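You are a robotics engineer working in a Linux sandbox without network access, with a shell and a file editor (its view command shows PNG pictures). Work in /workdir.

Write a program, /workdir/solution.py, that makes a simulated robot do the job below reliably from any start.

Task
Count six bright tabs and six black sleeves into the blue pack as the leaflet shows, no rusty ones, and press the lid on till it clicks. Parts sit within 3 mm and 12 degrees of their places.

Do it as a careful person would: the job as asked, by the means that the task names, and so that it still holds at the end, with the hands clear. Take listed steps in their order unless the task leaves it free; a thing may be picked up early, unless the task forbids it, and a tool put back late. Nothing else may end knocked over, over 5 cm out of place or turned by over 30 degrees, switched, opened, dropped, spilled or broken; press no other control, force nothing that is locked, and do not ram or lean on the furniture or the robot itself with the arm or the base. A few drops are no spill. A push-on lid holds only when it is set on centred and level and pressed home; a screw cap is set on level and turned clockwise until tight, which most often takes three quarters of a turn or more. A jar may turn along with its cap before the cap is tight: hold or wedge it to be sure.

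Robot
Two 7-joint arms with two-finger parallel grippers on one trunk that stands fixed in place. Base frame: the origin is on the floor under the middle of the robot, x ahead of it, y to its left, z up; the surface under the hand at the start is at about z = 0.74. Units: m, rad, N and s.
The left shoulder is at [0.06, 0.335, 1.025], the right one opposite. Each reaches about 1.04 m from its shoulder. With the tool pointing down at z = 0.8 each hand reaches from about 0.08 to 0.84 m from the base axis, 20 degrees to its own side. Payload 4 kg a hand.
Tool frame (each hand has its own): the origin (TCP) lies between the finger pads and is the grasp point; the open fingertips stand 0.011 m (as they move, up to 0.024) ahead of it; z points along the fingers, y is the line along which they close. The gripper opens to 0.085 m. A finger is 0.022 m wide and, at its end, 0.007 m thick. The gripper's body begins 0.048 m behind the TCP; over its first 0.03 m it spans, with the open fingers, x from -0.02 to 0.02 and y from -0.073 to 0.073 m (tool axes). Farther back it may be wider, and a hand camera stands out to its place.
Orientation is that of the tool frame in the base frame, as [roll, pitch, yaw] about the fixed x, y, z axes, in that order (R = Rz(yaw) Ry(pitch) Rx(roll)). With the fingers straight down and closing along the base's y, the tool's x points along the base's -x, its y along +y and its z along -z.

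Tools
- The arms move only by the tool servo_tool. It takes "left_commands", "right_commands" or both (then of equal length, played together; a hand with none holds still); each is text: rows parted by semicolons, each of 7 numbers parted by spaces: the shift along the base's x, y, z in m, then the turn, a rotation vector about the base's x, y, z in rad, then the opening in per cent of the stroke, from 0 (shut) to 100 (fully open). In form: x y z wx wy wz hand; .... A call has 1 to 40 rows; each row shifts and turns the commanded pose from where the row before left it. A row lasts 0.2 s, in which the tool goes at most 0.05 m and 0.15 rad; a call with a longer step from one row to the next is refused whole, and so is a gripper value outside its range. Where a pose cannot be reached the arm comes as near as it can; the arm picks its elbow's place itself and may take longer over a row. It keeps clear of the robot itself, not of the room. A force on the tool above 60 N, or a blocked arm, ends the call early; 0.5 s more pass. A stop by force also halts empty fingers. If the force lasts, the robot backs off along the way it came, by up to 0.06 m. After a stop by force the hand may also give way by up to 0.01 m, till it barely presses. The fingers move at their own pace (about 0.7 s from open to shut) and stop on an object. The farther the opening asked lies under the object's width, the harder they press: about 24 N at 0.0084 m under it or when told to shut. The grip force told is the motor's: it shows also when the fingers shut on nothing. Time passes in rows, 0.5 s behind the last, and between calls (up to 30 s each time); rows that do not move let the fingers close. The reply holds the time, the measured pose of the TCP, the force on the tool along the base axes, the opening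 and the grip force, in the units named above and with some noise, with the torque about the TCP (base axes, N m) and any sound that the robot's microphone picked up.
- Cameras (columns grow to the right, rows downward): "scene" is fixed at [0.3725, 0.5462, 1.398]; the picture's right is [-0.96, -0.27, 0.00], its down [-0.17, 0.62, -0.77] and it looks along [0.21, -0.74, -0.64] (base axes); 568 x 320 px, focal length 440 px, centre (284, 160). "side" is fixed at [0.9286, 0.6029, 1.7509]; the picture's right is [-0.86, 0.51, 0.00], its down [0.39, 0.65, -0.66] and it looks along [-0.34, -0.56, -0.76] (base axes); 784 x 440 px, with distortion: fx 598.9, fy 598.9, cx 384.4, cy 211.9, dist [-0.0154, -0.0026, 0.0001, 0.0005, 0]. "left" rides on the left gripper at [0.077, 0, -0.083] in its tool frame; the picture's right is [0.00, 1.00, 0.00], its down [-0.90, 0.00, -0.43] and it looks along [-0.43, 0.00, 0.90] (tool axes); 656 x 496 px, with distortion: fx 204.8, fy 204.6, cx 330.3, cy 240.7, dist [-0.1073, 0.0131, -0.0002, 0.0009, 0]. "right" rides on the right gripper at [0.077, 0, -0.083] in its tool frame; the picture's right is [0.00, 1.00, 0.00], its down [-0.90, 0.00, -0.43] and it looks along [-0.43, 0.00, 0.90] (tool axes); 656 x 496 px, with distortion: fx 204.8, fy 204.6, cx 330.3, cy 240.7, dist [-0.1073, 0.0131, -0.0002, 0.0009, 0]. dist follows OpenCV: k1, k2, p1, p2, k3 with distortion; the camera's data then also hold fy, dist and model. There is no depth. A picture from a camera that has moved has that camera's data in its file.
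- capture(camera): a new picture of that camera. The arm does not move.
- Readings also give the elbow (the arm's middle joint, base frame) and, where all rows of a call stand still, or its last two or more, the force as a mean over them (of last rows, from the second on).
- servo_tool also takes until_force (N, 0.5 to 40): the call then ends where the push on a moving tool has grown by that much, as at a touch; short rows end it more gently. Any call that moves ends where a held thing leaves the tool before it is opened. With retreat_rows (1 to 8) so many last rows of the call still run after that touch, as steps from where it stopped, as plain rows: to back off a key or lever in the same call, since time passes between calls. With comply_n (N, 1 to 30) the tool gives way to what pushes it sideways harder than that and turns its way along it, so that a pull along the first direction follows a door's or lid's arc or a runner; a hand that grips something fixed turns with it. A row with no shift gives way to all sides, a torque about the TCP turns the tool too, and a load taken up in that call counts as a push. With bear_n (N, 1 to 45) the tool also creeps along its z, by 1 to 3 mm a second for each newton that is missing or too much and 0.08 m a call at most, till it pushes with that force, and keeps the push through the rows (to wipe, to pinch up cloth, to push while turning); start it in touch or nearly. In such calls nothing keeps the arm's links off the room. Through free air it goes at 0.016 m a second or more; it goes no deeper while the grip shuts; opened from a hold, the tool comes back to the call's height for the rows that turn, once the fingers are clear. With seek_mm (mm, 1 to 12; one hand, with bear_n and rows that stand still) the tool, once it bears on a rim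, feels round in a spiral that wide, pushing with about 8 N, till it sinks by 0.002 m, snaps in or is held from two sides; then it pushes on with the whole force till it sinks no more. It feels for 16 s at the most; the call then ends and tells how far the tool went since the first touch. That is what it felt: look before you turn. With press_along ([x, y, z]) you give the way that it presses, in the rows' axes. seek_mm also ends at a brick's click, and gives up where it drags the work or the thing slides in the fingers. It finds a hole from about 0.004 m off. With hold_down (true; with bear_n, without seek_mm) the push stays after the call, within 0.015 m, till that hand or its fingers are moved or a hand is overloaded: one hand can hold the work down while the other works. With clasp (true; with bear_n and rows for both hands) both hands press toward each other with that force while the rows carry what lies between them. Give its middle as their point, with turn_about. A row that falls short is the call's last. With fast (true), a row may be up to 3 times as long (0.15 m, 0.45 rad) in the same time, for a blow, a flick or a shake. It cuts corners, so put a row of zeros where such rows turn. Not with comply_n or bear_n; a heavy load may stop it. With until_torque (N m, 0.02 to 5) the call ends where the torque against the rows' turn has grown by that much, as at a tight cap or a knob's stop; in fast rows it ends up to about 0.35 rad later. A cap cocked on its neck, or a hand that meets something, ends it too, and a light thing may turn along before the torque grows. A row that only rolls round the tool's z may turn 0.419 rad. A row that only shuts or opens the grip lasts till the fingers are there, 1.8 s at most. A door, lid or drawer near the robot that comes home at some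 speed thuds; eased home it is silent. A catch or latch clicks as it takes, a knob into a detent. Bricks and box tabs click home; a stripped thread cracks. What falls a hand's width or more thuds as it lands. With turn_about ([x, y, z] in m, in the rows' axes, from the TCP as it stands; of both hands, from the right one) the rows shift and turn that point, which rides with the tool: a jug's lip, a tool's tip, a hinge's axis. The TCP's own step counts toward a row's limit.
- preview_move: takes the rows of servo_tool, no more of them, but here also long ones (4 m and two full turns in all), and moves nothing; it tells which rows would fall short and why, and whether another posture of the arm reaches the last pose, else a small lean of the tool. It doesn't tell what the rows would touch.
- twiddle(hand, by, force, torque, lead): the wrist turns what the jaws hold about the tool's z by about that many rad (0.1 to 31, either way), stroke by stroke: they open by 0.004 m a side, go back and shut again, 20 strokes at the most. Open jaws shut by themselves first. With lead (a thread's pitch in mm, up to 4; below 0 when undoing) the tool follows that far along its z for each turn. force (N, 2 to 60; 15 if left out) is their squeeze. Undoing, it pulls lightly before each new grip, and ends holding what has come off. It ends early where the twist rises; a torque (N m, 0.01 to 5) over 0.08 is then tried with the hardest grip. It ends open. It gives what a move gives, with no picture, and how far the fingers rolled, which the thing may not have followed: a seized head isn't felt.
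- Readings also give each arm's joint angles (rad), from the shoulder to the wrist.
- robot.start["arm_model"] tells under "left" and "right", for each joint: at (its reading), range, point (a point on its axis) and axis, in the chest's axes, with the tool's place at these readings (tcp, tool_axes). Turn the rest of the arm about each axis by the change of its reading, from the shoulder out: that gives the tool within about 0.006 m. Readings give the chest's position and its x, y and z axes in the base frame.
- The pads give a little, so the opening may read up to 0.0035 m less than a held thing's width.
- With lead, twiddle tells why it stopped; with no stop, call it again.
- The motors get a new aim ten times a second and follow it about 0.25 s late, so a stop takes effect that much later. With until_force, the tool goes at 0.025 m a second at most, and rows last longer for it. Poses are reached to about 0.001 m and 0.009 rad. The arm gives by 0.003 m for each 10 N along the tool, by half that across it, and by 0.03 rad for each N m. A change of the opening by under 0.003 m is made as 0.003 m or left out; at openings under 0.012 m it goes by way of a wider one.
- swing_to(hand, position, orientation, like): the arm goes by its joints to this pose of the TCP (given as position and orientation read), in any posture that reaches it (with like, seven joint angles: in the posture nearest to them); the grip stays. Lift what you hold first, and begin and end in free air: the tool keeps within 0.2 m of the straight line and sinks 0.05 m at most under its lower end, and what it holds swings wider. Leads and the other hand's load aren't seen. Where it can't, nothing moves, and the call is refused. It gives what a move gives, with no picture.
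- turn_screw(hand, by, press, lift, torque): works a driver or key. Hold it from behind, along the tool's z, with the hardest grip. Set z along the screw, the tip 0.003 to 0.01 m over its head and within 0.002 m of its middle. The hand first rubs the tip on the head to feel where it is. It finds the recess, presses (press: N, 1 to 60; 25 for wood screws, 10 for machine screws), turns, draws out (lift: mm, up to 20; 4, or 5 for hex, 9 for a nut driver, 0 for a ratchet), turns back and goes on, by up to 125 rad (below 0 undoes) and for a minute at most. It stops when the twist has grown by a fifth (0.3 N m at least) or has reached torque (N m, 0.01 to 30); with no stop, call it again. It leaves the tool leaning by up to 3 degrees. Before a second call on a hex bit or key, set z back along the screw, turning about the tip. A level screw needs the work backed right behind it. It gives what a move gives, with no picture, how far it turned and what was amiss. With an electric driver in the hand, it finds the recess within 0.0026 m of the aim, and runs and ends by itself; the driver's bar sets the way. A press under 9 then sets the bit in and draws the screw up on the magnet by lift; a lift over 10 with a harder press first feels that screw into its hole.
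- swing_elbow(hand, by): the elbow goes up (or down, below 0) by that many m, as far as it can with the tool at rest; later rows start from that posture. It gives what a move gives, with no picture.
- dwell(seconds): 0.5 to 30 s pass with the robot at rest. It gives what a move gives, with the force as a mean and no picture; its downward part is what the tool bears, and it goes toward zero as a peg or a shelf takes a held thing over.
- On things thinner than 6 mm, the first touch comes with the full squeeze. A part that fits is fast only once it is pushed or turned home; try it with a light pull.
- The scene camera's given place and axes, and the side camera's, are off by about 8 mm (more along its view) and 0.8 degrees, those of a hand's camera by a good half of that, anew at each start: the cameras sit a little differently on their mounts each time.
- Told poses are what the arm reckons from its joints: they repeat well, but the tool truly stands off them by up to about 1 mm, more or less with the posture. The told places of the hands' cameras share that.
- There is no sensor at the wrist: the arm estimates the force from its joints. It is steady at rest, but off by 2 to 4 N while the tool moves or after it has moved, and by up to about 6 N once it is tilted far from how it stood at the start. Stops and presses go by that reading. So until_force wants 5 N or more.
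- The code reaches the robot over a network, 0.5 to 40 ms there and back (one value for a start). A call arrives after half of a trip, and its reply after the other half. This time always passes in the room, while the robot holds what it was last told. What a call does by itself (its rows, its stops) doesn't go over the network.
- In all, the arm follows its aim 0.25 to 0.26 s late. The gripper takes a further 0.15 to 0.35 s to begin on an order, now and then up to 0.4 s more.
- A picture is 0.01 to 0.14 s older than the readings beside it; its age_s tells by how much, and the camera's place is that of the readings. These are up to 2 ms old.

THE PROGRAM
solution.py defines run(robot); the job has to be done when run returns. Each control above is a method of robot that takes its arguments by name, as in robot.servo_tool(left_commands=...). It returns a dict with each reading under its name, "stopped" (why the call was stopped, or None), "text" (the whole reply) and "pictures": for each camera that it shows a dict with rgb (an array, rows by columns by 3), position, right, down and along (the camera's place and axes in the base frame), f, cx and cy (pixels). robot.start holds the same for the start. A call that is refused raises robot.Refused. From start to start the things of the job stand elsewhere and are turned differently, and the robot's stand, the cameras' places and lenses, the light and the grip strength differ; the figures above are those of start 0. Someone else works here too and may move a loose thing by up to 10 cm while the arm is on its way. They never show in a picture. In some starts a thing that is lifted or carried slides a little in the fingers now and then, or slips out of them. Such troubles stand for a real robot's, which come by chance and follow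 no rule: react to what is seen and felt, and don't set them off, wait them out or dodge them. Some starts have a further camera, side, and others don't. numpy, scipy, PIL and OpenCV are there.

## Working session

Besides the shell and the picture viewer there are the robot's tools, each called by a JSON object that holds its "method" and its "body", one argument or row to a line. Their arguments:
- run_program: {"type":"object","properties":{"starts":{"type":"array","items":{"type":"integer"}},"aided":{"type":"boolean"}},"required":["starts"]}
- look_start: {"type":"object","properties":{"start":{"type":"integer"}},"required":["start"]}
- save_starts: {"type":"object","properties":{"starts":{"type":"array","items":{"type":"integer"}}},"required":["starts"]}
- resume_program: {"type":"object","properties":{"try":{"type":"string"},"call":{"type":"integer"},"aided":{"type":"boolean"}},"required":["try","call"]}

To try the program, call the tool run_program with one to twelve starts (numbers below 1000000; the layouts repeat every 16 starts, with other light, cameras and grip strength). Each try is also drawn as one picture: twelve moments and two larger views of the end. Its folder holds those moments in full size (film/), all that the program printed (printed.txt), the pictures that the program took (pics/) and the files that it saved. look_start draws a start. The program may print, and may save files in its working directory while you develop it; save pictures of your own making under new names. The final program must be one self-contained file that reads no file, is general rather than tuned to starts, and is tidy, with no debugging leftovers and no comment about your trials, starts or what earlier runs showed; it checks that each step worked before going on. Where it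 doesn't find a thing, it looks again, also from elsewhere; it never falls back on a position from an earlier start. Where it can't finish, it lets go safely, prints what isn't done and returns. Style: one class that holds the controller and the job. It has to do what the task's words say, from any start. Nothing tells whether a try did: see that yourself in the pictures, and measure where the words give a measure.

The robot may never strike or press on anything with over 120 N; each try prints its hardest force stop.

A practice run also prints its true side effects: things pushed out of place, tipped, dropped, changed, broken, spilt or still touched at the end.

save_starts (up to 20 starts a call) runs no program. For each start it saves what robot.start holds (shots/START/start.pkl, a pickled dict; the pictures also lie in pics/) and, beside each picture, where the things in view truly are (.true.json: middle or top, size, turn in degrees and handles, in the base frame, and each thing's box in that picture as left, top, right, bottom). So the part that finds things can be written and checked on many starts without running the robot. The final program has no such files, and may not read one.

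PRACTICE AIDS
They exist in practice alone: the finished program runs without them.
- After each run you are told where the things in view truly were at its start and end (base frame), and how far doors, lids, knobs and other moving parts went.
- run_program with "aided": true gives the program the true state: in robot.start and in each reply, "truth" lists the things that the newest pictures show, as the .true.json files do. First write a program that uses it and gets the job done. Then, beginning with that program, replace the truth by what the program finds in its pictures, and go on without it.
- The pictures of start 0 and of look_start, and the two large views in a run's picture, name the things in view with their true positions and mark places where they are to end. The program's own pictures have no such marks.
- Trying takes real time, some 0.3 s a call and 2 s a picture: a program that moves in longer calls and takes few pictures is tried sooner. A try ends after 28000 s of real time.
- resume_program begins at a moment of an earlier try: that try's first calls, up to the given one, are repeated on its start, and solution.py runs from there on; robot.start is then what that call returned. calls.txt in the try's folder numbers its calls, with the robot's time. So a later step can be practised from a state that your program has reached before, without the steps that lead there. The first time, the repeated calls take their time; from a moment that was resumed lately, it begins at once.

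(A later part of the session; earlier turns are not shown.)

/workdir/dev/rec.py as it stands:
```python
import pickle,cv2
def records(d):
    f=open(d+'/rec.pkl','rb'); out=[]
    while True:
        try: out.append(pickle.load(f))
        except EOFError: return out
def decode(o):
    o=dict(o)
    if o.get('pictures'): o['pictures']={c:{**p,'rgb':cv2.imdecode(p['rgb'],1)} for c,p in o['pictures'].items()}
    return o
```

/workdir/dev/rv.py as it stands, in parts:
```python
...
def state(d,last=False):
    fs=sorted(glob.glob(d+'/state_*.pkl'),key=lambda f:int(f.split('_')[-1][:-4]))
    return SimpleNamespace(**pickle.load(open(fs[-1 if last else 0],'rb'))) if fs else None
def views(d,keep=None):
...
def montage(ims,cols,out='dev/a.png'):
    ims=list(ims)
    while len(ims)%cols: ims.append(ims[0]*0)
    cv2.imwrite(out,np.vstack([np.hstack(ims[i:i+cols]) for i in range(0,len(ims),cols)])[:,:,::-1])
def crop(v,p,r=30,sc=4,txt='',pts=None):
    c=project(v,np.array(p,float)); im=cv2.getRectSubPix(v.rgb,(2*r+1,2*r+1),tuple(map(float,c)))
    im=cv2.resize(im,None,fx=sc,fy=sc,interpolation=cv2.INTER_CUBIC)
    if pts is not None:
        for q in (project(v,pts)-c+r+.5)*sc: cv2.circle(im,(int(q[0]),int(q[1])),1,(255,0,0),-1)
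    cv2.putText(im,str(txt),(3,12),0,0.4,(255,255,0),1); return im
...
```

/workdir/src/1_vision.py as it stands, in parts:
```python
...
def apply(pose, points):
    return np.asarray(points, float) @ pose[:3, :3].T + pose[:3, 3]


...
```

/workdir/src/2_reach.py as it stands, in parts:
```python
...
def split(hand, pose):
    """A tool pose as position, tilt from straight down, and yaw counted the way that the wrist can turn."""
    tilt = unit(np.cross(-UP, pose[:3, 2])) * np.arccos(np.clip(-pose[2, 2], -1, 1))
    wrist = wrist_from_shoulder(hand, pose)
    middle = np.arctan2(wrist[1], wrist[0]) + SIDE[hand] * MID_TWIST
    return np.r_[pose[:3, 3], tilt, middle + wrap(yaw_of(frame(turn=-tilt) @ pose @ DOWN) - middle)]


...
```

{"method": "run_program", "body": {
  "starts": [48,51,1,2,4,5,6,9],
  "aided": true
}}

```text
start 48: the program ran to its end; ended at 750 s after 495 calls; force stops 0; side effects: none; picture: runs/021_start48/film.png
truly, at the start (base frame, m): black plastic sleeve middle [0.746, 0.126, 0.759], turned 126.0 degrees; black plastic sleeve middle [0.511, -0.006, 0.75], turned -22.0 degrees; black plastic sleeve middle [0.579, 0.15, 0.759], turned -87.0 degrees; black plastic sleeve middle [0.761, -0.034, 0.75], turned -63.0 degrees; bright steel tab middle [0.592, -0.247, 0.764], turned -93.0 degrees; bright steel tab middle [0.59, -0.283, 0.764], turned -93.0 degrees; black plastic sleeve middle [0.56, -0.292, 0.759], turned -106.0 degrees; black plastic sleeve middle [0.524, -0.158, 0.759], turned -37.0 degrees; bright steel tab middle [0.639, -0.304, 0.764], turned -93.0 degrees; clear pack lid middle [0.715, -0.154, 0.765], turned -112.0 degrees; blue pack middle [0.607, -0.08, 0.755], turned -93.0 degrees; counting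 work board middle [0.637, -0.082, 0.75], turned -93.0 degrees; rusty reject tab middle [0.643, -0.232, 0.764], turned -93.0 degrees; counted pack leaflet middle [0.887, -0.064, 0.873], turned -93.0 degrees
truly, at the end (base frame, m): bright steel tab middle [0.623, -0.069, 0.765], turned -93.0 degrees; black plastic sleeve middle [0.746, 0.126, 0.759], turned 126.0 degrees; bright steel tab middle [0.611, 0.022, 0.759], turned -93.0 degrees; black plastic sleeve middle [0.511, -0.006, 0.75], turned -22.0 degrees; bright steel tab middle [0.624, -0.046, 0.765], turned -93.0 degrees; black plastic sleeve middle [0.579, 0.15, 0.759], turned -87.0 degrees; black plastic sleeve middle [0.761, -0.034, 0.75], turned -63.0 degrees; bright steel tab middle [0.556, -0.117, 0.749], turned 10.0 degrees; bright steel tab middle [0.56, -0.28, 0.749], turned -91.0 degrees; black plastic sleeve middle [0.56, -0.292, 0.759], turned -106.0 degrees; black plastic sleeve middle [0.448, 0.029, 0.75], turned -38.0 degrees; bright steel tab middle [0.638, -0.304, 0.764], turned -93.0 degrees; clear pack lid middle [0.715, -0.154, 0.765], turned -112.0 degrees; rusty reject tab middle [0.643, -0.232, 0.764], turned -93.0 degrees; rusty reject tab middle [0.612, 0.087, 0.764], turned -93.0 degrees; blue pack middle [0.608, -0.08, 0.755], turned -93.0 degrees
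Setback: dropped on purpose.
Setback: a part slipped from the fingers.
Setback: a part slipped from the fingers.
Setback: dropped on purpose.
Setback: dropped on purpose.
Setback: no bright tab was found within reach.
Setback: no bright tab was found within reach.
Setback: no bright tab was found within reach.
Setback: no bright tab was found within reach.
Not done: 4 tabs and 6 sleeves are missing from the pack, and the lid isn't pressed on.
cpu 107

start 51: the program ran to its end; ended at 861 s after 564 calls; force stops 0; side effects: none; picture: runs/021_start51/film.png
truly, at the start (base frame, m): bright steel tab middle [0.587, 0.246, 0.764], turned -88.0 degrees; black plastic sleeve middle [0.717, 0.15, 0.759], turned 0.0 degrees; black plastic sleeve middle [0.541, 0.19, 0.759], turned 26.0 degrees; bright steel tab middle [0.638, 0.193, 0.764], turned -88.0 degrees; black plastic sleeve middle [0.693, 0.137, 0.759], turned -17.0 degrees; black plastic sleeve middle [0.666, 0.183, 0.759], turned -100.0 degrees; bright steel tab middle [0.598, -0.16, 0.764], turned -88.0 degrees; bright steel tab middle [0.599, -0.196, 0.764], turned -88.0 degrees; black plastic sleeve middle [0.693, -0.245, 0.759], turned 47.0 degrees; black plastic sleeve middle [0.541, -0.211, 0.759], turned -29.0 degrees; bright steel tab middle [0.649, -0.213, 0.764], turned -88.0 degrees; clear pack lid middle [0.739, -0.085, 0.765], turned 84.0 degrees; rusty reject tab middle [0.589, 0.174, 0.764], turned -88.0 degrees; rusty reject tab middle [0.647, -0.141, 0.764], turned -88.0 degrees; blue pack middle [0.598, 0.007, 0.755], turned -88.0 degrees; counting work board middle [0.628, 0.008, 0.75], turned -88.0 degrees
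truly, at the end (base frame, m): bright steel tab middle [0.612, 0.019, 0.765], turned -88.0 degrees; black plastic sleeve middle [0.717, 0.15, 0.759], turned 0.0 degrees; bright steel tab middle [0.613, 0.107, 0.749], turned -46.0 degrees; black plastic sleeve middle [0.541, 0.19, 0.759], turned 26.0 degrees; bright steel tab middle [0.612, 0.043, 0.765], turned -88.0 degrees; black plastic sleeve middle [0.693, 0.137, 0.759], turned -17.0 degrees; black plastic sleeve middle [0.666, 0.183, 0.759], turned -100.0 degrees; bright steel tab middle [0.607, -0.061, 0.775], turned -89.0 degrees; bright steel tab middle [0.548, -0.135, 0.749], turned -175.0 degrees; black plastic sleeve middle [0.693, -0.245, 0.759], turned 47.0 degrees; black plastic sleeve middle [0.479, 0.004, 0.75], turned -37.0 degrees; bright steel tab middle [0.612, -0.004, 0.765], turned -89.0 degrees; clear pack lid middle [0.739, -0.085, 0.765], turned 84.0 degrees; rusty reject tab middle [0.589, 0.174, 0.764], turned -88.0 degrees; rusty reject tab middle [0.647, -0.141, 0.764], turned -88.0 degrees; blue pack middle [0.599, 0.007, 0.755], turned -88.0 degrees
Setback: dropped on purpose.
Setback: dropped on purpose.
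Setback: dropped on purpose.
Setback: no bright tab was found within reach.
Setback: no bright tab was found within reach.
Setback: no bright tab was found within reach.
Setback: no bright tab was found within reach.
Setback: no bright tab was found within reach.
Setback: no bright tab was found within reach.
Not done: 3 tabs and 6 sleeves are missing from the pack, and the lid isn't pressed on.
cpu 122

start 1: the program ran to its end; ended at 750 s after 500 calls; force stops 0; side effects: none; picture: runs/021_start1/film.png
truly, at the start (base frame, m): bright steel tab middle [0.587, 0.211, 0.764], turned -86.0 degrees; black plastic sleeve middle [0.694, 0.15, 0.759], turned 138.0 degrees; black plastic sleeve middle [0.519, 0.13, 0.759], turned 156.0 degrees; bright steel tab middle [0.641, 0.16, 0.764], turned -86.0 degrees; black plastic sleeve middle [0.509, -0.04, 0.75], turned 109.0 degrees; black plastic sleeve middle [0.757, -0.089, 0.75], turned 66.0 degrees; black plastic sleeve middle [0.743, -0.212, 0.759], turned -94.0 degrees; black plastic sleeve middle [0.541, -0.137, 0.759], turned 25.0 degrees; clear pack lid middle [0.713, 0.008, 0.765], turned -84.0 degrees; rusty reject tab middle [0.592, 0.139, 0.764], turned -86.0 degrees; blue pack middle [0.608, -0.027, 0.755], turned -86.0 degrees; counting work board middle [0.637, -0.025, 0.75], turned -86.0 degrees
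truly, at the end (base frame, m): bright steel tab middle [0.627, -0.003, 0.762], turned -173.0 degrees; black plastic sleeve middle [0.694, 0.15, 0.759], turned 138.0 degrees; bright steel tab middle [0.62, -0.014, 0.765], turned -87.0 degrees; black plastic sleeve middle [0.519, 0.13, 0.759], turned 156.0 degrees; bright steel tab middle [0.634, 0.109, 0.765], turned 5.0 degrees; black plastic sleeve middle [0.509, -0.04, 0.75], turned 109.0 degrees; black plastic sleeve middle [0.757, -0.089, 0.75], turned 66.0 degrees; bright steel tab middle [0.622, -0.038, 0.765], turned -87.0 degrees; bright steel tab middle [0.624, -0.062, 0.765], turned -87.0 degrees; black plastic sleeve middle [0.743, -0.212, 0.759], turned -94.0 degrees; black plastic sleeve middle [0.541, -0.137, 0.759], turned 25.0 degrees; bright steel tab middle [0.625, -0.085, 0.765], turned -86.0 degrees; clear pack lid middle [0.423, -0.14, 0.756], turned -86.0 degrees; rusty reject tab middle [0.592, 0.139, 0.764], turned -86.0 degrees; rusty reject tab middle [0.662, -0.173, 0.764], turned -86.0 degrees; blue pack middle [0.607, -0.027, 0.755], turned -87.0 degrees
Setback: dropped on purpose.
Setback: dropped on purpose.
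Setback: dropped on purpose.
Setback: no bright tab was found within reach.
Setback: no bright tab was found within reach.
Setback: no bright tab was found within reach.
Setback: no bright tab was found within reach.
Setback: no bright tab was found within reach.
Setback: no bright tab was found within reach.
Not done: 1 tabs and 6 sleeves are missing from the pack, and the lid isn't pressed on.
cpu 98

start 2: the program ran to its end; ended at 961 s after 588 calls; force stops 0; side effects: none; picture: runs/021_start2/film.png
truly, at the start (base frame, m): bright steel tab middle [0.575, 0.194, 0.764], turned -91.0 degrees; black plastic sleeve middle [0.501, -0.038, 0.759], turned 55.0 degrees; black plastic sleeve middle [0.501, 0.131, 0.759], turned 77.0 degrees; bright steel tab middle [0.623, 0.139, 0.764], turned -91.0 degrees; black plastic sleeve middle [0.52, 0.099, 0.759], turned -126.0 degrees; black plastic sleeve middle [0.595, 0.059, 0.759], turned -71.0 degrees; black plastic sleeve middle [0.519, -0.258, 0.759], turned 94.0 degrees; black plastic sleeve middle [0.747, -0.114, 0.75], turned 22.0 degrees; bright steel tab middle [0.615, -0.267, 0.764], turned -91.0 degrees; clear pack lid middle [0.673, -0.006, 0.765], turned 71.0 degrees; blue pack middle [0.575, -0.045, 0.755], turned -91.0 degrees; counting work board middle [0.604, -0.046, 0.75], turned -91.0 degrees
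truly, at the end (base frame, m): bright steel tab middle [0.59, -0.01, 0.765], turned -91.0 degrees; black plastic sleeve middle [0.501, -0.038, 0.759], turned 55.0 degrees; bright steel tab middle [0.588, -0.034, 0.765], turned -92.0 degrees; black plastic sleeve middle [0.501, 0.131, 0.759], turned 77.0 degrees; bright steel tab middle [0.634, 0.2, 0.76], turned -86.0 degrees; black plastic sleeve middle [0.52, 0.099, 0.759], turned -126.0 degrees; black plastic sleeve middle [0.595, 0.059, 0.759], turned -71.0 degrees; bright steel tab middle [0.588, -0.057, 0.765], turned -92.0 degrees; bright steel tab middle [0.587, -0.081, 0.765], turned -91.0 degrees; black plastic sleeve middle [0.519, -0.258, 0.759], turned 94.0 degrees; black plastic sleeve middle [0.747, -0.114, 0.75], turned 22.0 degrees; bright steel tab middle [0.587, -0.104, 0.765], turned -91.0 degrees; clear pack lid middle [0.673, -0.006, 0.765], turned 71.0 degrees; rusty reject tab middle [0.573, 0.122, 0.764], turned -91.0 degrees; rusty reject tab middle [0.616, -0.195, 0.764], turned -91.0 degrees; blue pack middle [0.574, -0.045, 0.755], turned -92.0 degrees
Setback: dropped on purpose.
Setback: dropped on purpose.
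Setback: the fingers found nothing.
Setback: the fingers found nothing.
Setback: no bright tab was found within reach.
Setback: the fingers found nothing.
Setback: no bright tab was found within reach.
Setback: no bright tab was found within reach.
Setback: no bright tab was found within reach.
Not done: 1 tabs and 6 sleeves are missing from the pack, and the lid isn't pressed on.
cpu 147

start 4: the program ran to its end; ended at 1106 s after 685 calls; force stops 0; side effects: none; picture: runs/021_start4/film.png
truly, at the start (base frame, m): bright steel tab middle [0.686, 0.121, 0.764], turned -97.0 degrees; black plastic sleeve middle [0.781, 0.182, 0.75], turned -172.0 degrees; bright steel tab middle [0.673, 0.013, 0.764], turned -97.0 degrees; black plastic sleeve middle [0.835, 0.04, 0.744], turned 83.0 degrees; bright steel tab middle [0.729, 0.061, 0.764], turned -97.0 degrees; black plastic sleeve middle [0.606, -0.131, 0.759], turned -149.0 degrees; black plastic sleeve middle [0.617, -0.217, 0.759], turned -86.0 degrees; bright steel tab middle [0.639, -0.283, 0.764], turned -97.0 degrees; bright steel tab middle [0.635, -0.318, 0.764], turned -97.0 degrees; black plastic sleeve middle [0.623, -0.06, 0.759], turned -27.0 degrees; black plastic sleeve middle [0.708, -0.021, 0.759], turned -9.0 degrees; bright steel tab middle [0.683, -0.342, 0.764], turned -97.0 degrees; clear pack lid middle [0.767, -0.228, 0.765], turned -108.0 degrees; rusty reject tab middle [0.678, 0.049, 0.764], turned -97.0 degrees; rusty reject tab middle [0.691, -0.27, 0.764], turned -97.0 degrees; blue pack middle [0.663, -0.117, 0.755], turned -97.0 degrees
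truly, at the end (base frame, m): bright steel tab middle [0.682, -0.083, 0.765], turned -96.0 degrees; black plastic sleeve middle [0.781, 0.182, 0.75], turned -172.0 degrees; bright steel tab middle [0.679, -0.106, 0.765], turned -97.0 degrees; black plastic sleeve middle [0.835, 0.04, 0.744], turned 83.0 degrees; bright steel tab middle [0.685, -0.059, 0.765], turned -97.0 degrees; black plastic sleeve middle [0.606, -0.131, 0.759], turned -149.0 degrees; black plastic sleeve middle [0.617, -0.217, 0.759], turned -86.0 degrees; bright steel tab middle [0.584, 0.026, 0.74], turned -75.0 degrees; bright steel tab middle [0.605, 0.053, 0.749], turned 98.0 degrees; black plastic sleeve middle [0.623, -0.06, 0.759], turned -27.0 degrees; black plastic sleeve middle [0.708, -0.021, 0.759], turned -9.0 degrees; bright steel tab middle [0.657, -0.238, 0.76], turned 177.0 degrees; clear pack lid middle [0.767, -0.228, 0.765], turned -108.0 degrees; rusty reject tab middle [0.691, -0.27, 0.764], turned -97.0 degrees; blue pack middle [0.664, -0.116, 0.755], turned -97.0 degrees; counting work board middle [0.693, -0.121, 0.75], turned -97.0 degrees
Setback: dropped on purpose.
Setback: dropped on purpose.
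Setback: a part isn't seen in its place.
Setback: the pack isn't seen in its nest.
Setback: the fingers found nothing.
Setback: dropped on purpose.
Setback: the pack isn't seen in its nest.
Setback: the fingers found nothing.
Setback: the fingers found nothing.
Not done: 3 tabs and 6 sleeves are missing from the pack, and the lid isn't pressed on.
cpu 121

start 5: the program ran to its end; ended at 414 s after 280 calls; force stops 0; side effects: none; picture: runs/021_start5/film.png
truly, at the start (base frame, m): bright steel tab middle [0.666, 0.233, 0.764], turned -87.0 degrees; black plastic sleeve middle [0.572, 0.193, 0.75], turned 83.0 degrees; bright steel tab middle [0.671, 0.125, 0.764], turned -87.0 degrees; black plastic sleeve middle [0.599, 0.083, 0.759], turned 120.0 degrees; bright steel tab middle [0.719, 0.181, 0.764], turned -87.0 degrees; black plastic sleeve middle [0.829, 0.132, 0.75], turned -53.0 degrees; black plastic sleeve middle [0.635, -0.179, 0.759], turned 126.0 degrees; black plastic sleeve middle [0.774, -0.234, 0.759], turned 84.0 degrees; black plastic sleeve middle [0.585, -0.038, 0.75], turned 4.0 degrees; clear pack lid middle [0.774, -0.001, 0.765], turned -87.0 degrees; rusty reject tab middle [0.669, 0.161, 0.764], turned -87.0 degrees; rusty reject tab middle [0.733, -0.152, 0.764], turned -87.0 degrees; blue pack middle [0.682, -0.005, 0.755], turned -87.0 degrees; counting work board middle [0.712, -0.004, 0.75], turned -87.0 degrees
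truly, at the end (base frame, m): bright steel tab middle [0.696, 0.006, 0.765], turned -88.0 degrees; black plastic sleeve middle [0.572, 0.193, 0.75], turned 83.0 degrees; bright steel tab middle [0.695, 0.029, 0.765], turned -87.0 degrees; black plastic sleeve middle [0.599, 0.083, 0.759], turned 120.0 degrees; bright steel tab middle [0.694, 0.053, 0.765], turned -88.0 degrees; black plastic sleeve middle [0.829, 0.132, 0.75], turned -53.0 degrees; black plastic sleeve middle [0.635, -0.179, 0.759], turned 126.0 degrees; bright steel tab middle [0.698, -0.041, 0.765], turned -88.0 degrees; bright steel tab middle [0.697, -0.018, 0.765], turned -88.0 degrees; black plastic sleeve middle [0.774, -0.234, 0.759], turned 84.0 degrees; black plastic sleeve middle [0.585, -0.038, 0.75], turned 4.0 degrees; bright steel tab middle [0.699, -0.065, 0.765], turned -87.0 degrees; clear pack lid middle [0.774, -0.001, 0.765], turned -87.0 degrees; rusty reject tab middle [0.669, 0.161, 0.764], turned -87.0 degrees; rusty reject tab middle [0.733, -0.152, 0.764], turned -87.0 degrees
Setback: dropped on purpose.
Setback: dropped on purpose.
Setback: dropped on purpose.
Done: six tabs and six sleeves are packed, and the lid clicked.
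cpu 27

start 6: the program ran to its end; ended at 823 s after 528 calls; force stops 0; side effects: none; picture: runs/021_start6/film.png
truly, at the start (base frame, m): bright steel tab middle [0.621, 0.12, 0.764], turned -93.0 degrees; black plastic sleeve middle [0.781, -0.176, 0.75], turned 78.0 degrees; black plastic sleeve middle [0.559, 0.021, 0.759], turned 125.0 degrees; bright steel tab middle [0.668, 0.063, 0.764], turned -93.0 degrees; black plastic sleeve middle [0.733, 0.104, 0.759], turned -19.0 degrees; black plastic sleeve middle [0.577, 0.044, 0.759], turned -38.0 degrees; black plastic sleeve middle [0.622, -0.024, 0.759], turned 89.0 degrees; black plastic sleeve middle [0.547, -0.049, 0.759], turned -173.0 degrees; bright steel tab middle [0.644, -0.342, 0.764], turned -93.0 degrees; clear pack lid middle [0.745, -0.058, 0.765], turned -87.0 degrees; blue pack middle [0.612, -0.119, 0.755], turned -93.0 degrees; counting work board middle [0.642, -0.12, 0.75], turned -93.0 degrees
truly, at the end (base frame, m): bright steel tab middle [0.626, -0.108, 0.765], turned -94.0 degrees; black plastic sleeve middle [0.781, -0.176, 0.75], turned 78.0 degrees; bright steel tab middle [0.625, -0.064, 0.762], turned 38.0 degrees; black plastic sleeve middle [0.559, 0.021, 0.759], turned 125.0 degrees; bright steel tab middle [0.628, -0.084, 0.765], turned -93.0 degrees; black plastic sleeve middle [0.733, 0.104, 0.759], turned -19.0 degrees; black plastic sleeve middle [0.577, 0.044, 0.759], turned -38.0 degrees; bright steel tab middle [0.625, -0.132, 0.765], turned -94.0 degrees; bright steel tab middle [0.624, -0.294, 0.76], turned -76.0 degrees; black plastic sleeve middle [0.456, 0.04, 0.75], turned 87.0 degrees; black plastic sleeve middle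 [0.497, -0.012, 0.75], turned -179.0 degrees; bright steel tab middle [0.601, -0.219, 0.749], turned -4.0 degrees; clear pack lid middle [0.745, -0.058, 0.765], turned -87.0 degrees; rusty reject tab middle [0.648, -0.27, 0.764], turned -93.0 degrees; blue pack middle [0.612, -0.119, 0.755], turned -93.0 degrees; counting work board middle [0.642, -0.12, 0.75], turned -93.0 degrees
Setback: dropped on purpose.
Setback: the fingers found nothing.
Setback: dropped on purpose.
Setback: the fingers found nothing.
Setback: dropped on purpose.
Setback: no bright tab was found within reach.
Setback: no bright tab was found within reach.
Setback: no bright tab was found within reach.
Setback: no bright tab was found within reach.
Not done: 2 tabs and 6 sleeves are missing from the pack, and the lid isn't pressed on.
cpu 102

start 9: the program ran to its end; ended at 1249 s after 742 calls; force stops 0; side effects: none; picture: runs/021_start9/film.png
truly, at the start (base frame, m): bright steel tab middle [0.674, 0.107, 0.764], turned -94.0 degrees; black plastic sleeve middle [0.641, -0.23, 0.759], turned 29.0 degrees; black plastic sleeve middle [0.52, -0.177, 0.75], turned -2.0 degrees; bright steel tab middle [0.72, 0.05, 0.764], turned -94.0 degrees; black plastic sleeve middle [0.748, 0.049, 0.759], turned -13.0 degrees; black plastic sleeve middle [0.742, -0.261, 0.759], turned 34.0 degrees; black plastic sleeve middle [0.603, -0.085, 0.759], turned -84.0 degrees; black plastic sleeve middle [0.572, -0.122, 0.744], turned 76.0 degrees; clear pack lid middle [0.756, -0.107, 0.765], turned -82.0 degrees; rusty reject tab middle [0.669, 0.036, 0.764], turned -94.0 degrees; blue pack middle [0.663, -0.131, 0.755], turned -94.0 degrees; counting work board middle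 [0.693, -0.133, 0.75], turned -94.0 degrees
truly, at the end (base frame, m): bright steel tab middle [0.679, -0.098, 0.765], turned -95.0 degrees; black plastic sleeve middle [0.505, -0.02, 0.75], turned 33.0 degrees; bright steel tab middle [0.677, -0.122, 0.765], turned -93.0 degrees; black plastic sleeve middle [0.52, -0.177, 0.75], turned -2.0 degrees; bright steel tab middle [0.681, -0.075, 0.765], turned -94.0 degrees; black plastic sleeve middle [0.748, 0.049, 0.759], turned -13.0 degrees; black plastic sleeve middle [0.742, -0.261, 0.759], turned 34.0 degrees; bright steel tab middle [0.675, -0.146, 0.765], turned -94.0 degrees; bright steel tab middle [0.638, -0.269, 0.76], turned 90.0 degrees; black plastic sleeve middle [0.603, -0.085, 0.759], turned -84.0 degrees; black plastic sleeve middle [0.572, -0.122, 0.744], turned 76.0 degrees; bright steel tab middle [0.673, -0.169, 0.765], turned -94.0 degrees; clear pack lid middle [0.756, -0.107, 0.765], turned -82.0 degrees; rusty reject tab middle [0.697, -0.283, 0.764], turned -94.0 degrees; blue pack middle [0.662, -0.132, 0.755], turned -94.0 degrees; counting work board middle [0.693, -0.133, 0.75], turned -94.0 degrees
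Setback: dropped on purpose.
Setback: dropped on purpose.
Setback: the pack isn't seen in its nest.
Setback: dropped on purpose.
Setback: no bright tab was found within reach.
Setback: no bright tab was found within reach.
Setback: the fingers found nothing.
Setback: no bright tab was found within reach.
Setback: the fingers found nothing.
Not done: 1 tabs and 6 sleeves are missing from the pack, and the lid isn't pressed on.
cpu 130
```

```bash
cd /workdir && cat > dev/show2.sh <<'EOF'
#!/bin/sh
# recovery-only log
grep -n -v '^  #' runs/$1/log.txt | sed -n '/!!/,$p' | grep -v ':> \(step\|pack_part\|park\|tour\|refit\|look_for\|let_go\|take_stock\|insert\|set_down\|rescue\|look_down\)' | grep -v '= refit\|= dropped' | sed 's/\(= stock [bR]* [01]*\).*fallen/\1/' | awk '/= left/{printf " [%s]", $3; next}{printf "\n%s", substr($0,1,130)}END{print ""}'
EOF
sh dev/show2.sh 021_start2; sh dev/show2.sh 021_start9
```

```text
90:!! step dropped on purpose
135:= stock bRbbbRb 000100000000 None
139:> pick right cost0.7 lean0/0 (202.8,-34.9,764.2,y-0 s0.00) [-0.2] [0.1]
160:= packed (35.3,-16.5,765,y0,t0)
164:> pick right cost0.7 lean0/0 (221.0,14.9,764.2,y-0 s0.00) [0.3] [0.5]
183:= packed (58.3,-16.0,765,y0,t0)
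187:> pick right cost1.1 lean0/0 (-130.8,-34.9,764.4,y-0 s0.00) [0.4] [0.6]
207:= packed (-11.7,-16.5,765,y-1,t0)
213:> pick left cost1.0 lean0/0 (-239.4,-34.8,764.2,y-0 s0.00) [-0.3] [-0.1]
232:= packed (-35.7,-15.0,765,y0,t0)
236:> pick left cost0.8 lean0/0 (-185.4,15.3,764.3,y-0 s0.00) [-1.0]
248:!! step dropped on purpose
293:= stock RbR 011111000000 None
299:> pick left cost1.0 lean0/0 (-185.2,15.2,764.3,y-0 s0.00) [-0.7]
307:!! step the fingers found nothing
352:= stock RbR 011111000000 None
358:> pick left cost2.0 lean0/0 (-185.6,15.1,764.4,y0 s0.00) [0.3]
366:!! step the fingers found nothing
437:= stock RR 011111000000 None
439:> make_room no bright tab was found within reach
440:!! step no bright tab was found within reach
510:= stock RR 011111000000 (-183.5,17.9,771.2,y12 L-0.52 s0.06)
522:= flat (-179.1,18.4,760.1,y7 L1.00 s0.80) (-179.5,18.8,760,y-82,t90)
523:> pick left cost3.6 lean0/20 (-183.5,17.9,771.2,y12 L-0.52 s0.06) [0.4]
531:!! step the fingers found nothing
602:= stock RR 011111000000 None
604:> make_room no bright tab was found within reach
605:!! step no bright tab was found within reach
674:= stock RR 011111000000 None
676:> make_room no bright tab was found within reach
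677:!! step no bright tab was found within reach
747:= stock RR 011111000000 (-182.4,18.0,770.9,y11 L-0.61 s0.09)
759:= flat (-178.8,18.4,760.1,y7 L1.00 s0.75) (-179.5,18.8,760,y-82,t90)
760:> slide left n42 to (-250.1,26.1,760.1,y180 L1.00 s0.00) [-1.3]
784:= flat (-244.6,23.9,760.1,y88 L1.00 s0.67) (-246.6,24.4,760,y5,t90)
785:> make_room no bright tab was found within reach
786:!! step no bright tab was found within reach

92:!! step dropped on purpose
137:= stock bRbbRb 000100000000 (190.6,-18.3,760.4,y90 L1.00 s1.54)
149:= flat (191.0,-18.3,760.1,y88 L1.00 s0.92) (191.3,-18.4,760,y-0,t90)
150:> slide right n39 to (138.3,-45.0,760.1,y-90 L1.00 s0.00) [-1.0]
172:= flat (142.2,-38.9,760.1,y1 L1.00 s0.90) (142.5,-38.8,760,y270,t90)
173:> slide right n17 to (138.3,-45.0,760.1,y-90 L1.00 s0.00) [-1.2]
196:= flat (138.6,-46.2,760.1,y-59 L1.00 s0.78) (139.0,-46.0,760,y208,t90)
199:> pick right cost1.0 lean0/0 (220.9,14.9,763.7,y-0 s0.00) [-0.6] [-0.5]
221:= packed (36.8,-17.0,765,y-0,t0)
233:= flat (138.3,-45.0,760.1,y-62 L1.00 s0.76) (139.0,-46.0,760,y208,t90)
236:> pick right cost1.5 lean0/0 (-130.9,-35.4,764.0,y-0 s0.00) [0.3]
245:!! step dropped on purpose
290:= stock bRbR 000110000000 (-100.2,-21.3,754.6,y178 L-0.11 s1.03)
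302:= flat (-99.9,-24.2,749.2,y-11 L1.00 s0.65) (-100.2,-21.4,754,y88,t90)
303:> pick right cost5.0 lean0/20 (-100.2,-21.3,754.6,y178 L-0.11 s1.03) [-0.5] [-1.4]
360:= stock bRbR 000110000000 (-193.0,-95.1,750.3,y153 L1.00 s2.47)
374:= flat (-193.9,-95.1,749.2,y-29 L1.00 s0.88) (-193.4,-95.0,749,y242,t90)
375:> slide left n15 to (-182.6,-105.0,749.2,y-90 L1.00 s0.00) [-1.3]
398:= flat (-182.3,-107.3,749.2,y-50 L1.00 s0.87) (-182.5,-107.3,749,y218,t90)
399:> slide left n11 to (-186.6,-105.0,749.2,y-90 L1.00 s0.00) [-1.4]
421:= flat (-188.2,-105.2,749.2,y-83 L1.00 s0.89) (-187.7,-104.7,749,y191,t90)
422:> slide left n7 to (-190.6,-105.0,749.2,y-90 L1.00 s0.00) [-1.3]
442:= flat (-192.0,-106.8,749.2,y-83 L1.00 s0.90) (-190.6,-106.9,749,y185,t90)
443:> slide left n7 to (-194.5,-105.0,749.2,y-90 L1.00 s0.00) [-1.3]
466:= flat (-195.4,-106.2,749.2,y-92 L1.00 s0.89) (-194.6,-106.1,749,y178,t90)
467:> pick right cost12.1 lean33/57 (-195.4,-106.2,749.2,y-92 L1.00 s2.47) [-0.2]
483:!! step the pack isn't seen in its nest [-0.2]
532:= stock bRbR 000110000000 (-195.7,-105.3,750.4,y-98 L0.99 s2.11)
546:= flat (-195.7,-104.5,749.2,y-92 L1.00 s0.87) (-195.7,-105.2,749,y176,t90)
547:> pick right cost12.2 lean33/57 (-195.7,-104.5,749.2,y-92 L1.00 s2.11) [-0.1] [-1.0]
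568:= packed (-10.4,-15.2,765,y-0,t0)
572:> pick right cost3.6 lean11/11 (-239.1,-35.0,764.1,y-0 s0.00) [-0.1]
581:!! step dropped on purpose
627:= stock bRbR 001110000000 (138.4,-46.0,760.3,y117 L1.00 s0.94)
639:= flat (137.7,-44.6,760.1,y-62 L1.00 s0.79) (139.0,-46.0,760,y208,t90)
640:> slide right n10 to (138.3,-45.0,760.1,y-90 L1.00 s0.00) [-0.9]
660:= flat (138.7,-49.5,760.1,y-74 L1.00 s0.80) (139.2,-49.0,760,y196,t90)
661:> slide right n8 to (138.3,-45.0,760.1,y-90 L1.00 s0.00) [-1.0]
684:= flat (138.7,-45.4,760.1,y-86 L1.00 s0.74) (139.0,-45.0,760,y184,t90)
687:> pick right cost3.6 lean11/11 (-239.7,-35.7,764.2,y-0 s0.00) [-0.4] [1.3]
708:= packed (-34.4,-16.9,765,y-1,t0)
720:= flat (138.3,-45.0,760.1,y-86 L1.00 s0.75) (139.0,-45.0,760,y184,t90)
725:> pick left cost4.4 lean11/11 (-185.2,15.2,764.3,y0 s0.00) [-0.5] [-0.2]
743:= packed (-57.5,-15.5,765,y-0,t3)
757:= flat (138.3,-45.0,760.1,y-86 L1.00 s0.76) (139.0,-45.0,760,y184,t90)
758:> make_room no bright tab was found within reach
763:> pick right cost0.2 lean0/0 (99.5,-45.3,759.2,y118 s1.00) [0.7] [0.7]
787:= flat (138.3,-45.0,760.1,y-86 L1.00 s0.75) (139.0,-45.0,760,y184,t90)
788:> make_room no bright tab was found within reach
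789:!! step no bright tab was found within reach
832:= stock RR 111110000000 (138.3,-45.1,760.2,y93 L1.00 s1.05)
844:= flat (138.3,-45.1,760.1,y-86 L1.00 s0.77) (139.0,-45.0,760,y184,t90)
845:> make_room no bright tab was found within reach
846:!! step no bright tab was found within reach
889:= stock RbR 111110000000 None
893:> pick right cost4.1 lean17/17 (-185.3,14.7,764.4,y-0 s0.00) [1.1]
898:!! step the fingers found nothing
943:= stock RR 111110000000 (138.3,-45.1,760.2,y92 L1.00 s1.11)
955:= flat (138.3,-45.1,760.1,y-86 L1.00 s0.76) (139.0,-45.0,760,y184,t90)
956:> make_room no bright tab was found within reach
957:!! step no bright tab was found within reach
1000:= stock RbR 111110000000 None
1004:> pick right cost4.9 lean17/17 (-185.0,15.2,763.9,y-0 s0.00) [-0.8]
1012:!! step the fingers found nothing
```

```bash
cd /workdir && for s in 48 51 1; do echo "== $s"; sh dev/show2.sh 021_start$s | awk '{k=$0; sub(/^[0-9]*:/,"",k); if(!(k in seen)||k~/dropped|slipped/)print; seen[k]=1}' | grep -v 'pick.*lean0/0\|= packed'; done
```

```text
== 48

65:!! step dropped on purpose
110:= stock bRbbbRb 000000000000 (99.4,-25.6,759.2,y179 L-0.15 s0.81)
122:= flat (102.5,-20.2,749.2,y-165 L1.00 s0.63) (102.6,-26.4,759,y0,t64)
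123:> pick right cost3.9 lean0/20 (99.4,-25.6,759.2,y179 L-0.15 s0.81) [0.0]
134:!! step a part slipped from the fingers
179:= stock bRbbbRb 000000000000 (39.0,-79.3,750.0,y13 L1.00 s3.78)
191:= flat (39.0,-79.3,749.2,y12 L1.00 s0.67) (39.5,-79.0,749,y103,t90)
203:!! step a part slipped from the fingers
248:= stock bRbbbR 000000000000 (38.9,-79.3,750.1,y-167 L1.00 s3.79)
260:= flat (38.9,-79.3,749.2,y12 L1.00 s0.65) (39.5,-79.0,749,y103,t90)
272:!! step dropped on purpose
317:= stock bRbbR 000000000000 (38.9,-79.2,749.9,y13 L1.00 s3.77)
329:= flat (38.9,-79.2,749.2,y12 L1.00 s0.65) (39.5,-80.0,749,y103,t90)
341:!! step dropped on purpose
386:= stock bRbR 000000000000 (39.0,-79.4,749.8,y-167 L1.00 s3.78)
398:= flat (38.1,-78.4,749.2,y21 L1.00 s0.62) (39.5,-80.0,749,y103,t90)
438:= flat (39.0,-79.7,749.2,y12 L1.00 s0.65) (39.5,-79.0,749,y103,t90)
476:= flat (39.0,-79.7,749.2,y12 L1.00 s0.68) (39.5,-79.0,749,y103,t90)
477:> make_room no bright tab was found within reach
506:= flat (39.0,-79.7,749.2,y12 L1.00 s0.66) (39.5,-79.0,749,y103,t90)
508:!! step no bright tab was found within reach
551:= stock RR 011000000000 (39.2,-79.7,750.0,y-167 L1.00 s3.77)
563:= flat (39.7,-79.9,749.2,y15 L1.00 s0.63) (39.5,-79.0,749,y103,t90)
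608:= stock RR 011000000000 (39.2,-79.5,750.0,y12 L1.00 s3.76)
620:= flat (39.3,-79.9,749.2,y15 L1.00 s0.68) (39.5,-79.0,749,y103,t90)
665:= stock RR 011000000000 (39.1,-79.5,749.5,y-168 L1.00 s3.76)
677:= flat (39.2,-79.9,749.2,y15 L1.00 s0.69) (39.5,-79.0,749,y103,t90)
== 51

68:!! step dropped on purpose
113:= stock bRbbbRb 000000000000 (193.8,-32.5,772.6,y-175 s0.42)
125:= flat (196.6,-35.0,760.1,y16 L1.00 s0.47) (193.8,-32.7,773,y-1,t1)
126:> pick right cost3.8 lean0/20 (193.8,-32.5,772.6,y-175 s0.42) [-0.2] [-0.7]
182:= stock bRbbbRb 000000000000 (140.8,-84.1,750.0,y4 L1.00 s3.40)
194:= flat (140.8,-84.5,749.2,y-176 L1.00 s0.66) (140.3,-84.3,749,y-87,t90)
209:!! step dropped on purpose
254:= stock bRbbRb 000000000000 (140.8,-84.0,749.6,y3 L1.00 s3.39)
266:= flat (140.9,-85.2,749.2,y-173 L1.00 s0.63) (140.3,-84.3,749,y-87,t90)
300:= flat (140.8,-84.4,749.2,y-176 L1.00 s0.65) (140.3,-84.3,749,y-87,t90)
339:= flat (140.8,-84.8,749.2,y-179 L1.00 s0.65) (140.3,-84.3,749,y-87,t90)
355:!! step dropped on purpose
400:= stock RbR 001100000000 (141.2,-84.0,749.3,y-178 L1.00 s3.38)
412:= flat (140.8,-84.4,749.2,y-176 L1.00 s0.63) (140.3,-84.3,749,y-87,t90)
453:= flat (140.8,-84.4,749.2,y-176 L1.00 s0.64) (140.3,-84.3,749,y-87,t90)
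454:> make_room no bright tab was found within reach
485:!! step no bright tab was found within reach
528:= stock RR 011100000000 (141.3,-83.8,749.3,y-177 L1.00 s3.36)
540:= flat (140.9,-84.6,749.2,y-179 L1.00 s0.64) (140.3,-84.3,749,y-87,t90)
585:= stock RR 011100000000 (140.8,-84.0,749.7,y4 L1.00 s3.37)
597:= flat (140.9,-84.8,749.2,y-179 L1.00 s0.65) (140.3,-84.3,749,y-87,t90)
642:= stock RR 011100000000 (140.9,-84.1,749.8,y2 L1.00 s3.37)
654:= flat (140.9,-84.5,749.2,y-176 L1.00 s0.64) (140.3,-84.3,749,y-87,t90)
700:= stock RR 011100000000 (140.6,-84.1,749.8,y3 L1.00 s3.36)
712:= flat (141.0,-84.9,749.2,y-179 L1.00 s0.62) (140.3,-84.3,749,y-87,t90)
757:= stock RR 011100000000 (141.0,-83.8,749.7,y-178 L1.00 s3.35)
769:= flat (140.7,-84.6,749.2,y-176 L1.00 s0.65) (140.3,-84.3,749,y-87,t90)
== 1

67:!! step dropped on purpose
114:= stock RbbbbRb 010000000000 None
150:!! step dropped on purpose
197:= stock RbbbRb 011000000000 None
210:!! step dropped on purpose
257:= stock RbbRb 011000000000 (-23.6,-7.5,761.4,y0 L1.00 s2.07)
271:= flat (-23.6,-8.7,762.1,y2 L1.00 s0.93) (-23.9,-7.5,762,y-87,t90) (-12.4,-15.3,765,y0,t0)
304:= flat (-23.6,-8.7,762.1,y2 L1.00 s0.92) (-24.0,-8.5,762,y-87,t90) (-12.4,-15.3,765,y-1,t0)
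338:= flat (-23.6,-8.7,762.1,y2 L1.00 s0.93) (-24.0,-8.5,762,y-87,t90) (-12.4,-15.3,765,y-1,t0)
373:= flat (-23.6,-8.7,762.1,y2 L1.00 s0.91) (-23.0,-8.6,762,y-87,t90) (-12.5,-16.3,765,y-1,t0)
374:> make_room no bright tab was found within reach
375:> pick_lid left cost2.0 lean7/7 (-27.2,78.1,764.8,y2 s0.90)
382:> pick left cost2.0 lean7/7 (-27.7,78.2,764.8,y2 s0.90) [0.5]
387:= lid (-27.7,78.2,764.8,y2 s0.90) (-28.3,78.9,765,y2,t0) [1.3]
408:= flat (-23.6,-8.7,762.1,y2 L1.00 s0.89) (-23.0,-8.6,762,y-87,t90) (-12.5,-16.3,765,y-1,t0)
410:!! step no bright tab was found within reach
453:= stock RR 011111000000 (-23.6,-7.8,761.5,y-1 L1.00 s1.32)
465:= flat (-23.2,-9.0,762.1,y2 L1.00 s0.88) (-23.0,-8.6,762,y-87,t90) (-12.5,-16.3,765,y-1,t0)
510:= stock RR 011111000000 (-23.6,-7.6,761.3,y179 L1.00 s1.28)
522:= flat (-23.6,-8.8,762.1,y2 L1.00 s0.92) (-23.0,-8.6,762,y-87,t90) (-12.5,-16.3,765,y-1,t0)
567:= stock RR 011111000000 (-23.2,-9.4,761.5,y-170 L1.00 s1.31)
579:= flat (-23.6,-9.0,762.1,y5 L1.00 s0.88) (-23.0,-8.6,762,y-87,t90) (-12.5,-16.3,765,y-1,t0)
624:= stock RR 011111000000 (-23.3,-9.7,761.9,y-171 L1.00 s1.29)
636:= flat (-23.3,-8.9,762.1,y2 L1.00 s0.88) (-23.0,-8.6,762,y-87,t90) (-12.5,-16.3,765,y-1,t0)
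681:= stock RR 011111000000 (-23.0,-9.5,761.4,y11 L1.00 s1.32)
693:= flat (-23.4,-8.7,762.1,y2 L1.00 s0.90) (-23.0,-8.6,762,y-87,t90) (-12.5,-16.3,765,y-1,t0)
```

```bash
cd /workdir && for s in 4 6; do echo "== $s"; sh dev/show2.sh 021_start$s | awk '{k=$0; sub(/^[0-9]*:/,"",k); if(!(k in seen)||k~/dropped|slipped/)print; seen[k]=1}' | grep -v 'pick.*lean0/0\|= packed'; done
```

```text
== 4

65:!! step dropped on purpose
110:= stock bRbbbRb 000010000000 None
123:!! step dropped on purpose
191:!! step a part isn't seen in its place
234:= stock bRbbRb 000000000000 (29.5,-16.7,767.8,y-12 L0.90 s2.55)
246:= flat (30.6,-17.9,762.1,y-2 L1.00 s0.72) (36.6,-19.0,775,y-0,t0) (20.1,-15.9,767,y-65,t90)
247:> pick right cost4.1 lean0/20 (29.5,-16.7,767.8,y-12 L0.90 s2.55) [0.0] [-1.7]
301:= stock bRbbRb 000000000000 (-138.8,-92.5,750.6,y-176 L0.99 s2.89)
315:= flat (-139.6,-92.1,749.2,y4 L1.00 s0.92) (-139.1,-91.9,750,y275,t90) (-146.0,-75.6,749,y180,t90)
316:> slide left n27 to (-139.0,-105.0,749.2,y-90 L1.00 s0.00) [-0.4]
339:= flat (-138.8,-102.3,749.2,y-29 L1.00 s0.91) (-137.8,-102.8,750,y242,t92)
340:> slide left n14 to (-142.9,-105.0,749.2,y-90 L1.00 s0.00) [-0.5]
360:= flat (-141.4,-107.5,749.2,y-74 L1.00 s0.94) (-141.3,-107.3,749,y195,t90)
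361:> slide left n8 to (-139.0,-105.0,749.2,y-90 L1.00 s0.00) [-1.3]
381:= flat (-139.3,-107.8,749.2,y-89 L1.00 s0.96) (-139.2,-108.0,749,y180,t90)
382:> pick right cost9.6 lean33/57 (-139.3,-107.8,749.2,y-89 L1.00 s2.89) [-0.1]
396:!! step the pack isn't seen in its nest [-0.1]
447:= stock bRbbRb 000000000000 (-150.7,-74.5,749.2,y-98 L1.00 s2.62)
461:= flat (-150.7,-74.5,749.2,y-98 L1.00 s0.93) (-150.2,-74.1,749,y173,t90)
462:> slide left n12 to (-158.8,-105.0,749.2,y-90 L1.00 s0.00) [-1.3]
482:= flat (-160.2,-107.3,749.2,y-95 L1.00 s0.93) (-159.4,-107.4,749,y177,t90)
483:> slide left n7 to (-162.8,-105.0,749.2,y-90 L1.00 s0.00) [-1.2]
503:= flat (-163.2,-106.2,749.2,y-89 L1.00 s0.94) (-162.5,-106.7,749,y182,t90)
504:> pick right cost9.6 lean33/57 (-163.2,-106.2,749.2,y-89 L1.00 s2.62) [1.0]
515:!! step the fingers found nothing
560:= stock bRbbRb 000000000000 (-133.7,-125.0,740.6,y112 L1.00 s1.73)
575:= flat (-133.6,-125.4,740.5,y-68 L1.00 s0.90) (-133.2,-125.4,740,y22,t90)
591:!! step dropped on purpose
636:= stock bRbbR 000000000000 (169.0,5.7,760.1,y-163 L1.00 s1.77)
648:= flat (169.4,5.8,760.1,y-161 L1.00 s0.93) (169.6,5.7,760,y-72,t90)
649:> slide right n19 to (119.9,-23.3,760.1,y180 L1.00 s0.00) [-0.8]
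669:= flat (120.2,-22.5,760.1,y-176 L1.00 s0.87) (119.6,-22.3,760,y276,t90)
670:> pick right cost8.8 lean33/57 (120.2,-22.5,760.1,y-176 L1.00 s1.77) [0.3]
681:!! step the pack isn't seen in its nest [0.2]
730:= stock bRbbbR 000000000000 (-133.8,-125.1,740.6,y111 L1.00 s1.73)
744:= flat (-133.6,-125.5,740.5,y-68 L1.00 s0.92) (-133.2,-125.4,740,y22,t90)
799:= stock bRbbbR 000000000000 (-133.8,-125.1,740.7,y-68 L1.00 s1.70)
813:= flat (-133.7,-125.4,740.5,y-68 L1.00 s0.92) (-133.2,-125.4,740,y22,t90)
852:= flat (-133.7,-125.4,740.5,y-68 L1.00 s0.91) (-133.2,-125.4,740,y22,t90)
855:> pick left cost3.8 lean17/17 (-239.4,-35.1,764.2,y0 s0.00) [0.5] [0.7]
887:= flat (-133.0,-125.1,740.5,y-65 L1.00 s0.82) (-133.2,-125.4,740,y22,t90)
890:> pick left cost3.8 lean11/11 (-185.3,15.0,764.2,y0 s0.00) [0.2] [0.6]
921:= flat (-134.6,-124.5,740.5,y-65 L1.00 s0.82) (-133.2,-125.4,740,y22,t90)
== 6

90:!! step dropped on purpose
135:= stock bRbbbRb 000100000000 None
144:!! step the fingers found nothing
202:!! step dropped on purpose
247:= stock bRbbbR 000100000000 (192.3,-7.8,760.8,y113 L0.98 s2.11)
259:= flat (197.6,-15.5,760.1,y81 L1.00 s0.71) (196.6,-15.1,760,y0,t90) (190.0,-4.5,761,y7,t89)
260:> pick right cost3.7 lean0/20 (192.3,-7.8,760.8,y113 L0.98 s2.11) [-0.0]
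314:= stock bRbbbR 000100000000 (190.9,-7.7,761.9,y-67 L-0.75 s1.98)
326:= flat (196.6,-15.2,760.1,y90 L1.00 s0.76) (196.6,-15.1,760,y0,t90) (190.0,-4.5,761,y13,t89)
327:> slide right n32 to (119.9,-38.5,760.1,y180 L1.00 s0.00) [-0.3]
347:= flat (122.6,-34.1,760.1,y-9 L1.00 s0.53) 
359:!! step dropped on purpose
404:= stock bRbR 100100000000 (-54.2,-21.2,762.5,y-139 L1.00 s2.64)
416:= flat (-54.9,-20.3,762.1,y39 L1.00 s0.91) (-54.5,-20.0,762,y131,t90)
419:> pick right cost2.3 lean6/6 (-239.4,-35.2,764.2,y0 s0.00) [0.0] [0.5]
487:= flat (-55.2,-20.6,762.1,y39 L1.00 s0.91) (-55.5,-20.0,762,y131,t90) (-35.7,-15.9,765,y0,t0)
488:> make_room no bright tab was found within reach
520:= flat (-55.2,-20.6,762.1,y39 L1.00 s0.91) (-55.5,-20.0,762,y131,t90)
555:!! step no bright tab was found within reach
598:= stock RR 111100000000 (-54.8,-21.4,761.6,y38 L1.00 s2.51)
610:= flat (-55.0,-20.5,762.1,y39 L1.00 s0.89) (-55.5,-20.0,762,y131,t90)
655:= stock RR 111100000000 (-54.9,-21.4,761.2,y39 L1.00 s2.46)
667:= flat (-55.1,-20.5,762.1,y39 L1.00 s0.90) (-55.5,-20.0,762,y131,t90)
712:= stock RR 111100000000 (-54.9,-21.4,761.7,y37 L1.00 s2.39)
724:= flat (-55.1,-20.6,762.1,y39 L1.00 s0.89) (-55.5,-20.0,762,y131,t90)
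```

```bash
cd /workdir && cat > dev/t42.py <<'EOF'
exec(open('dev/rv.py').read()); import re
def flats(d):
    "(line no, capture numbers, truth list) per flat test"
    out=[];caps=[]
    for i,l in enumerate(open(d+'/log.txt'),1):
        if ' capture ' in l: caps.append(int(l.split()[0][1:]))
        if l.startswith('= flat'): out.append((i,caps[-4:],[np.array(eval(m))/1000 for m in re.findall(r'\((-?[\d.]+,-?[\d.]+,[\d.]+),y',l)]))
    return out
if __name__=='__main__':
    ims=[]
    for a in sys.argv[1:]:
        r,line=a.split(':'); d='runs/'+r; B=state(d).board
        i,ns,P=[f for f in flats(d) if f[0]==int(line)][0]; V=views(d,ns)
        ims+=[crop(V[n],apply(B,P[-1]),32,3,a[-6:]) for n in ns]
    montage(ims,8)
EOF
python3 dev/t42.py 021_start48:191 021_start51:194 021_start2:522 021_start2:784 021_start9:720 021_start9:374 021_start9:302 021_start6:347
```

```text
(no output)
```

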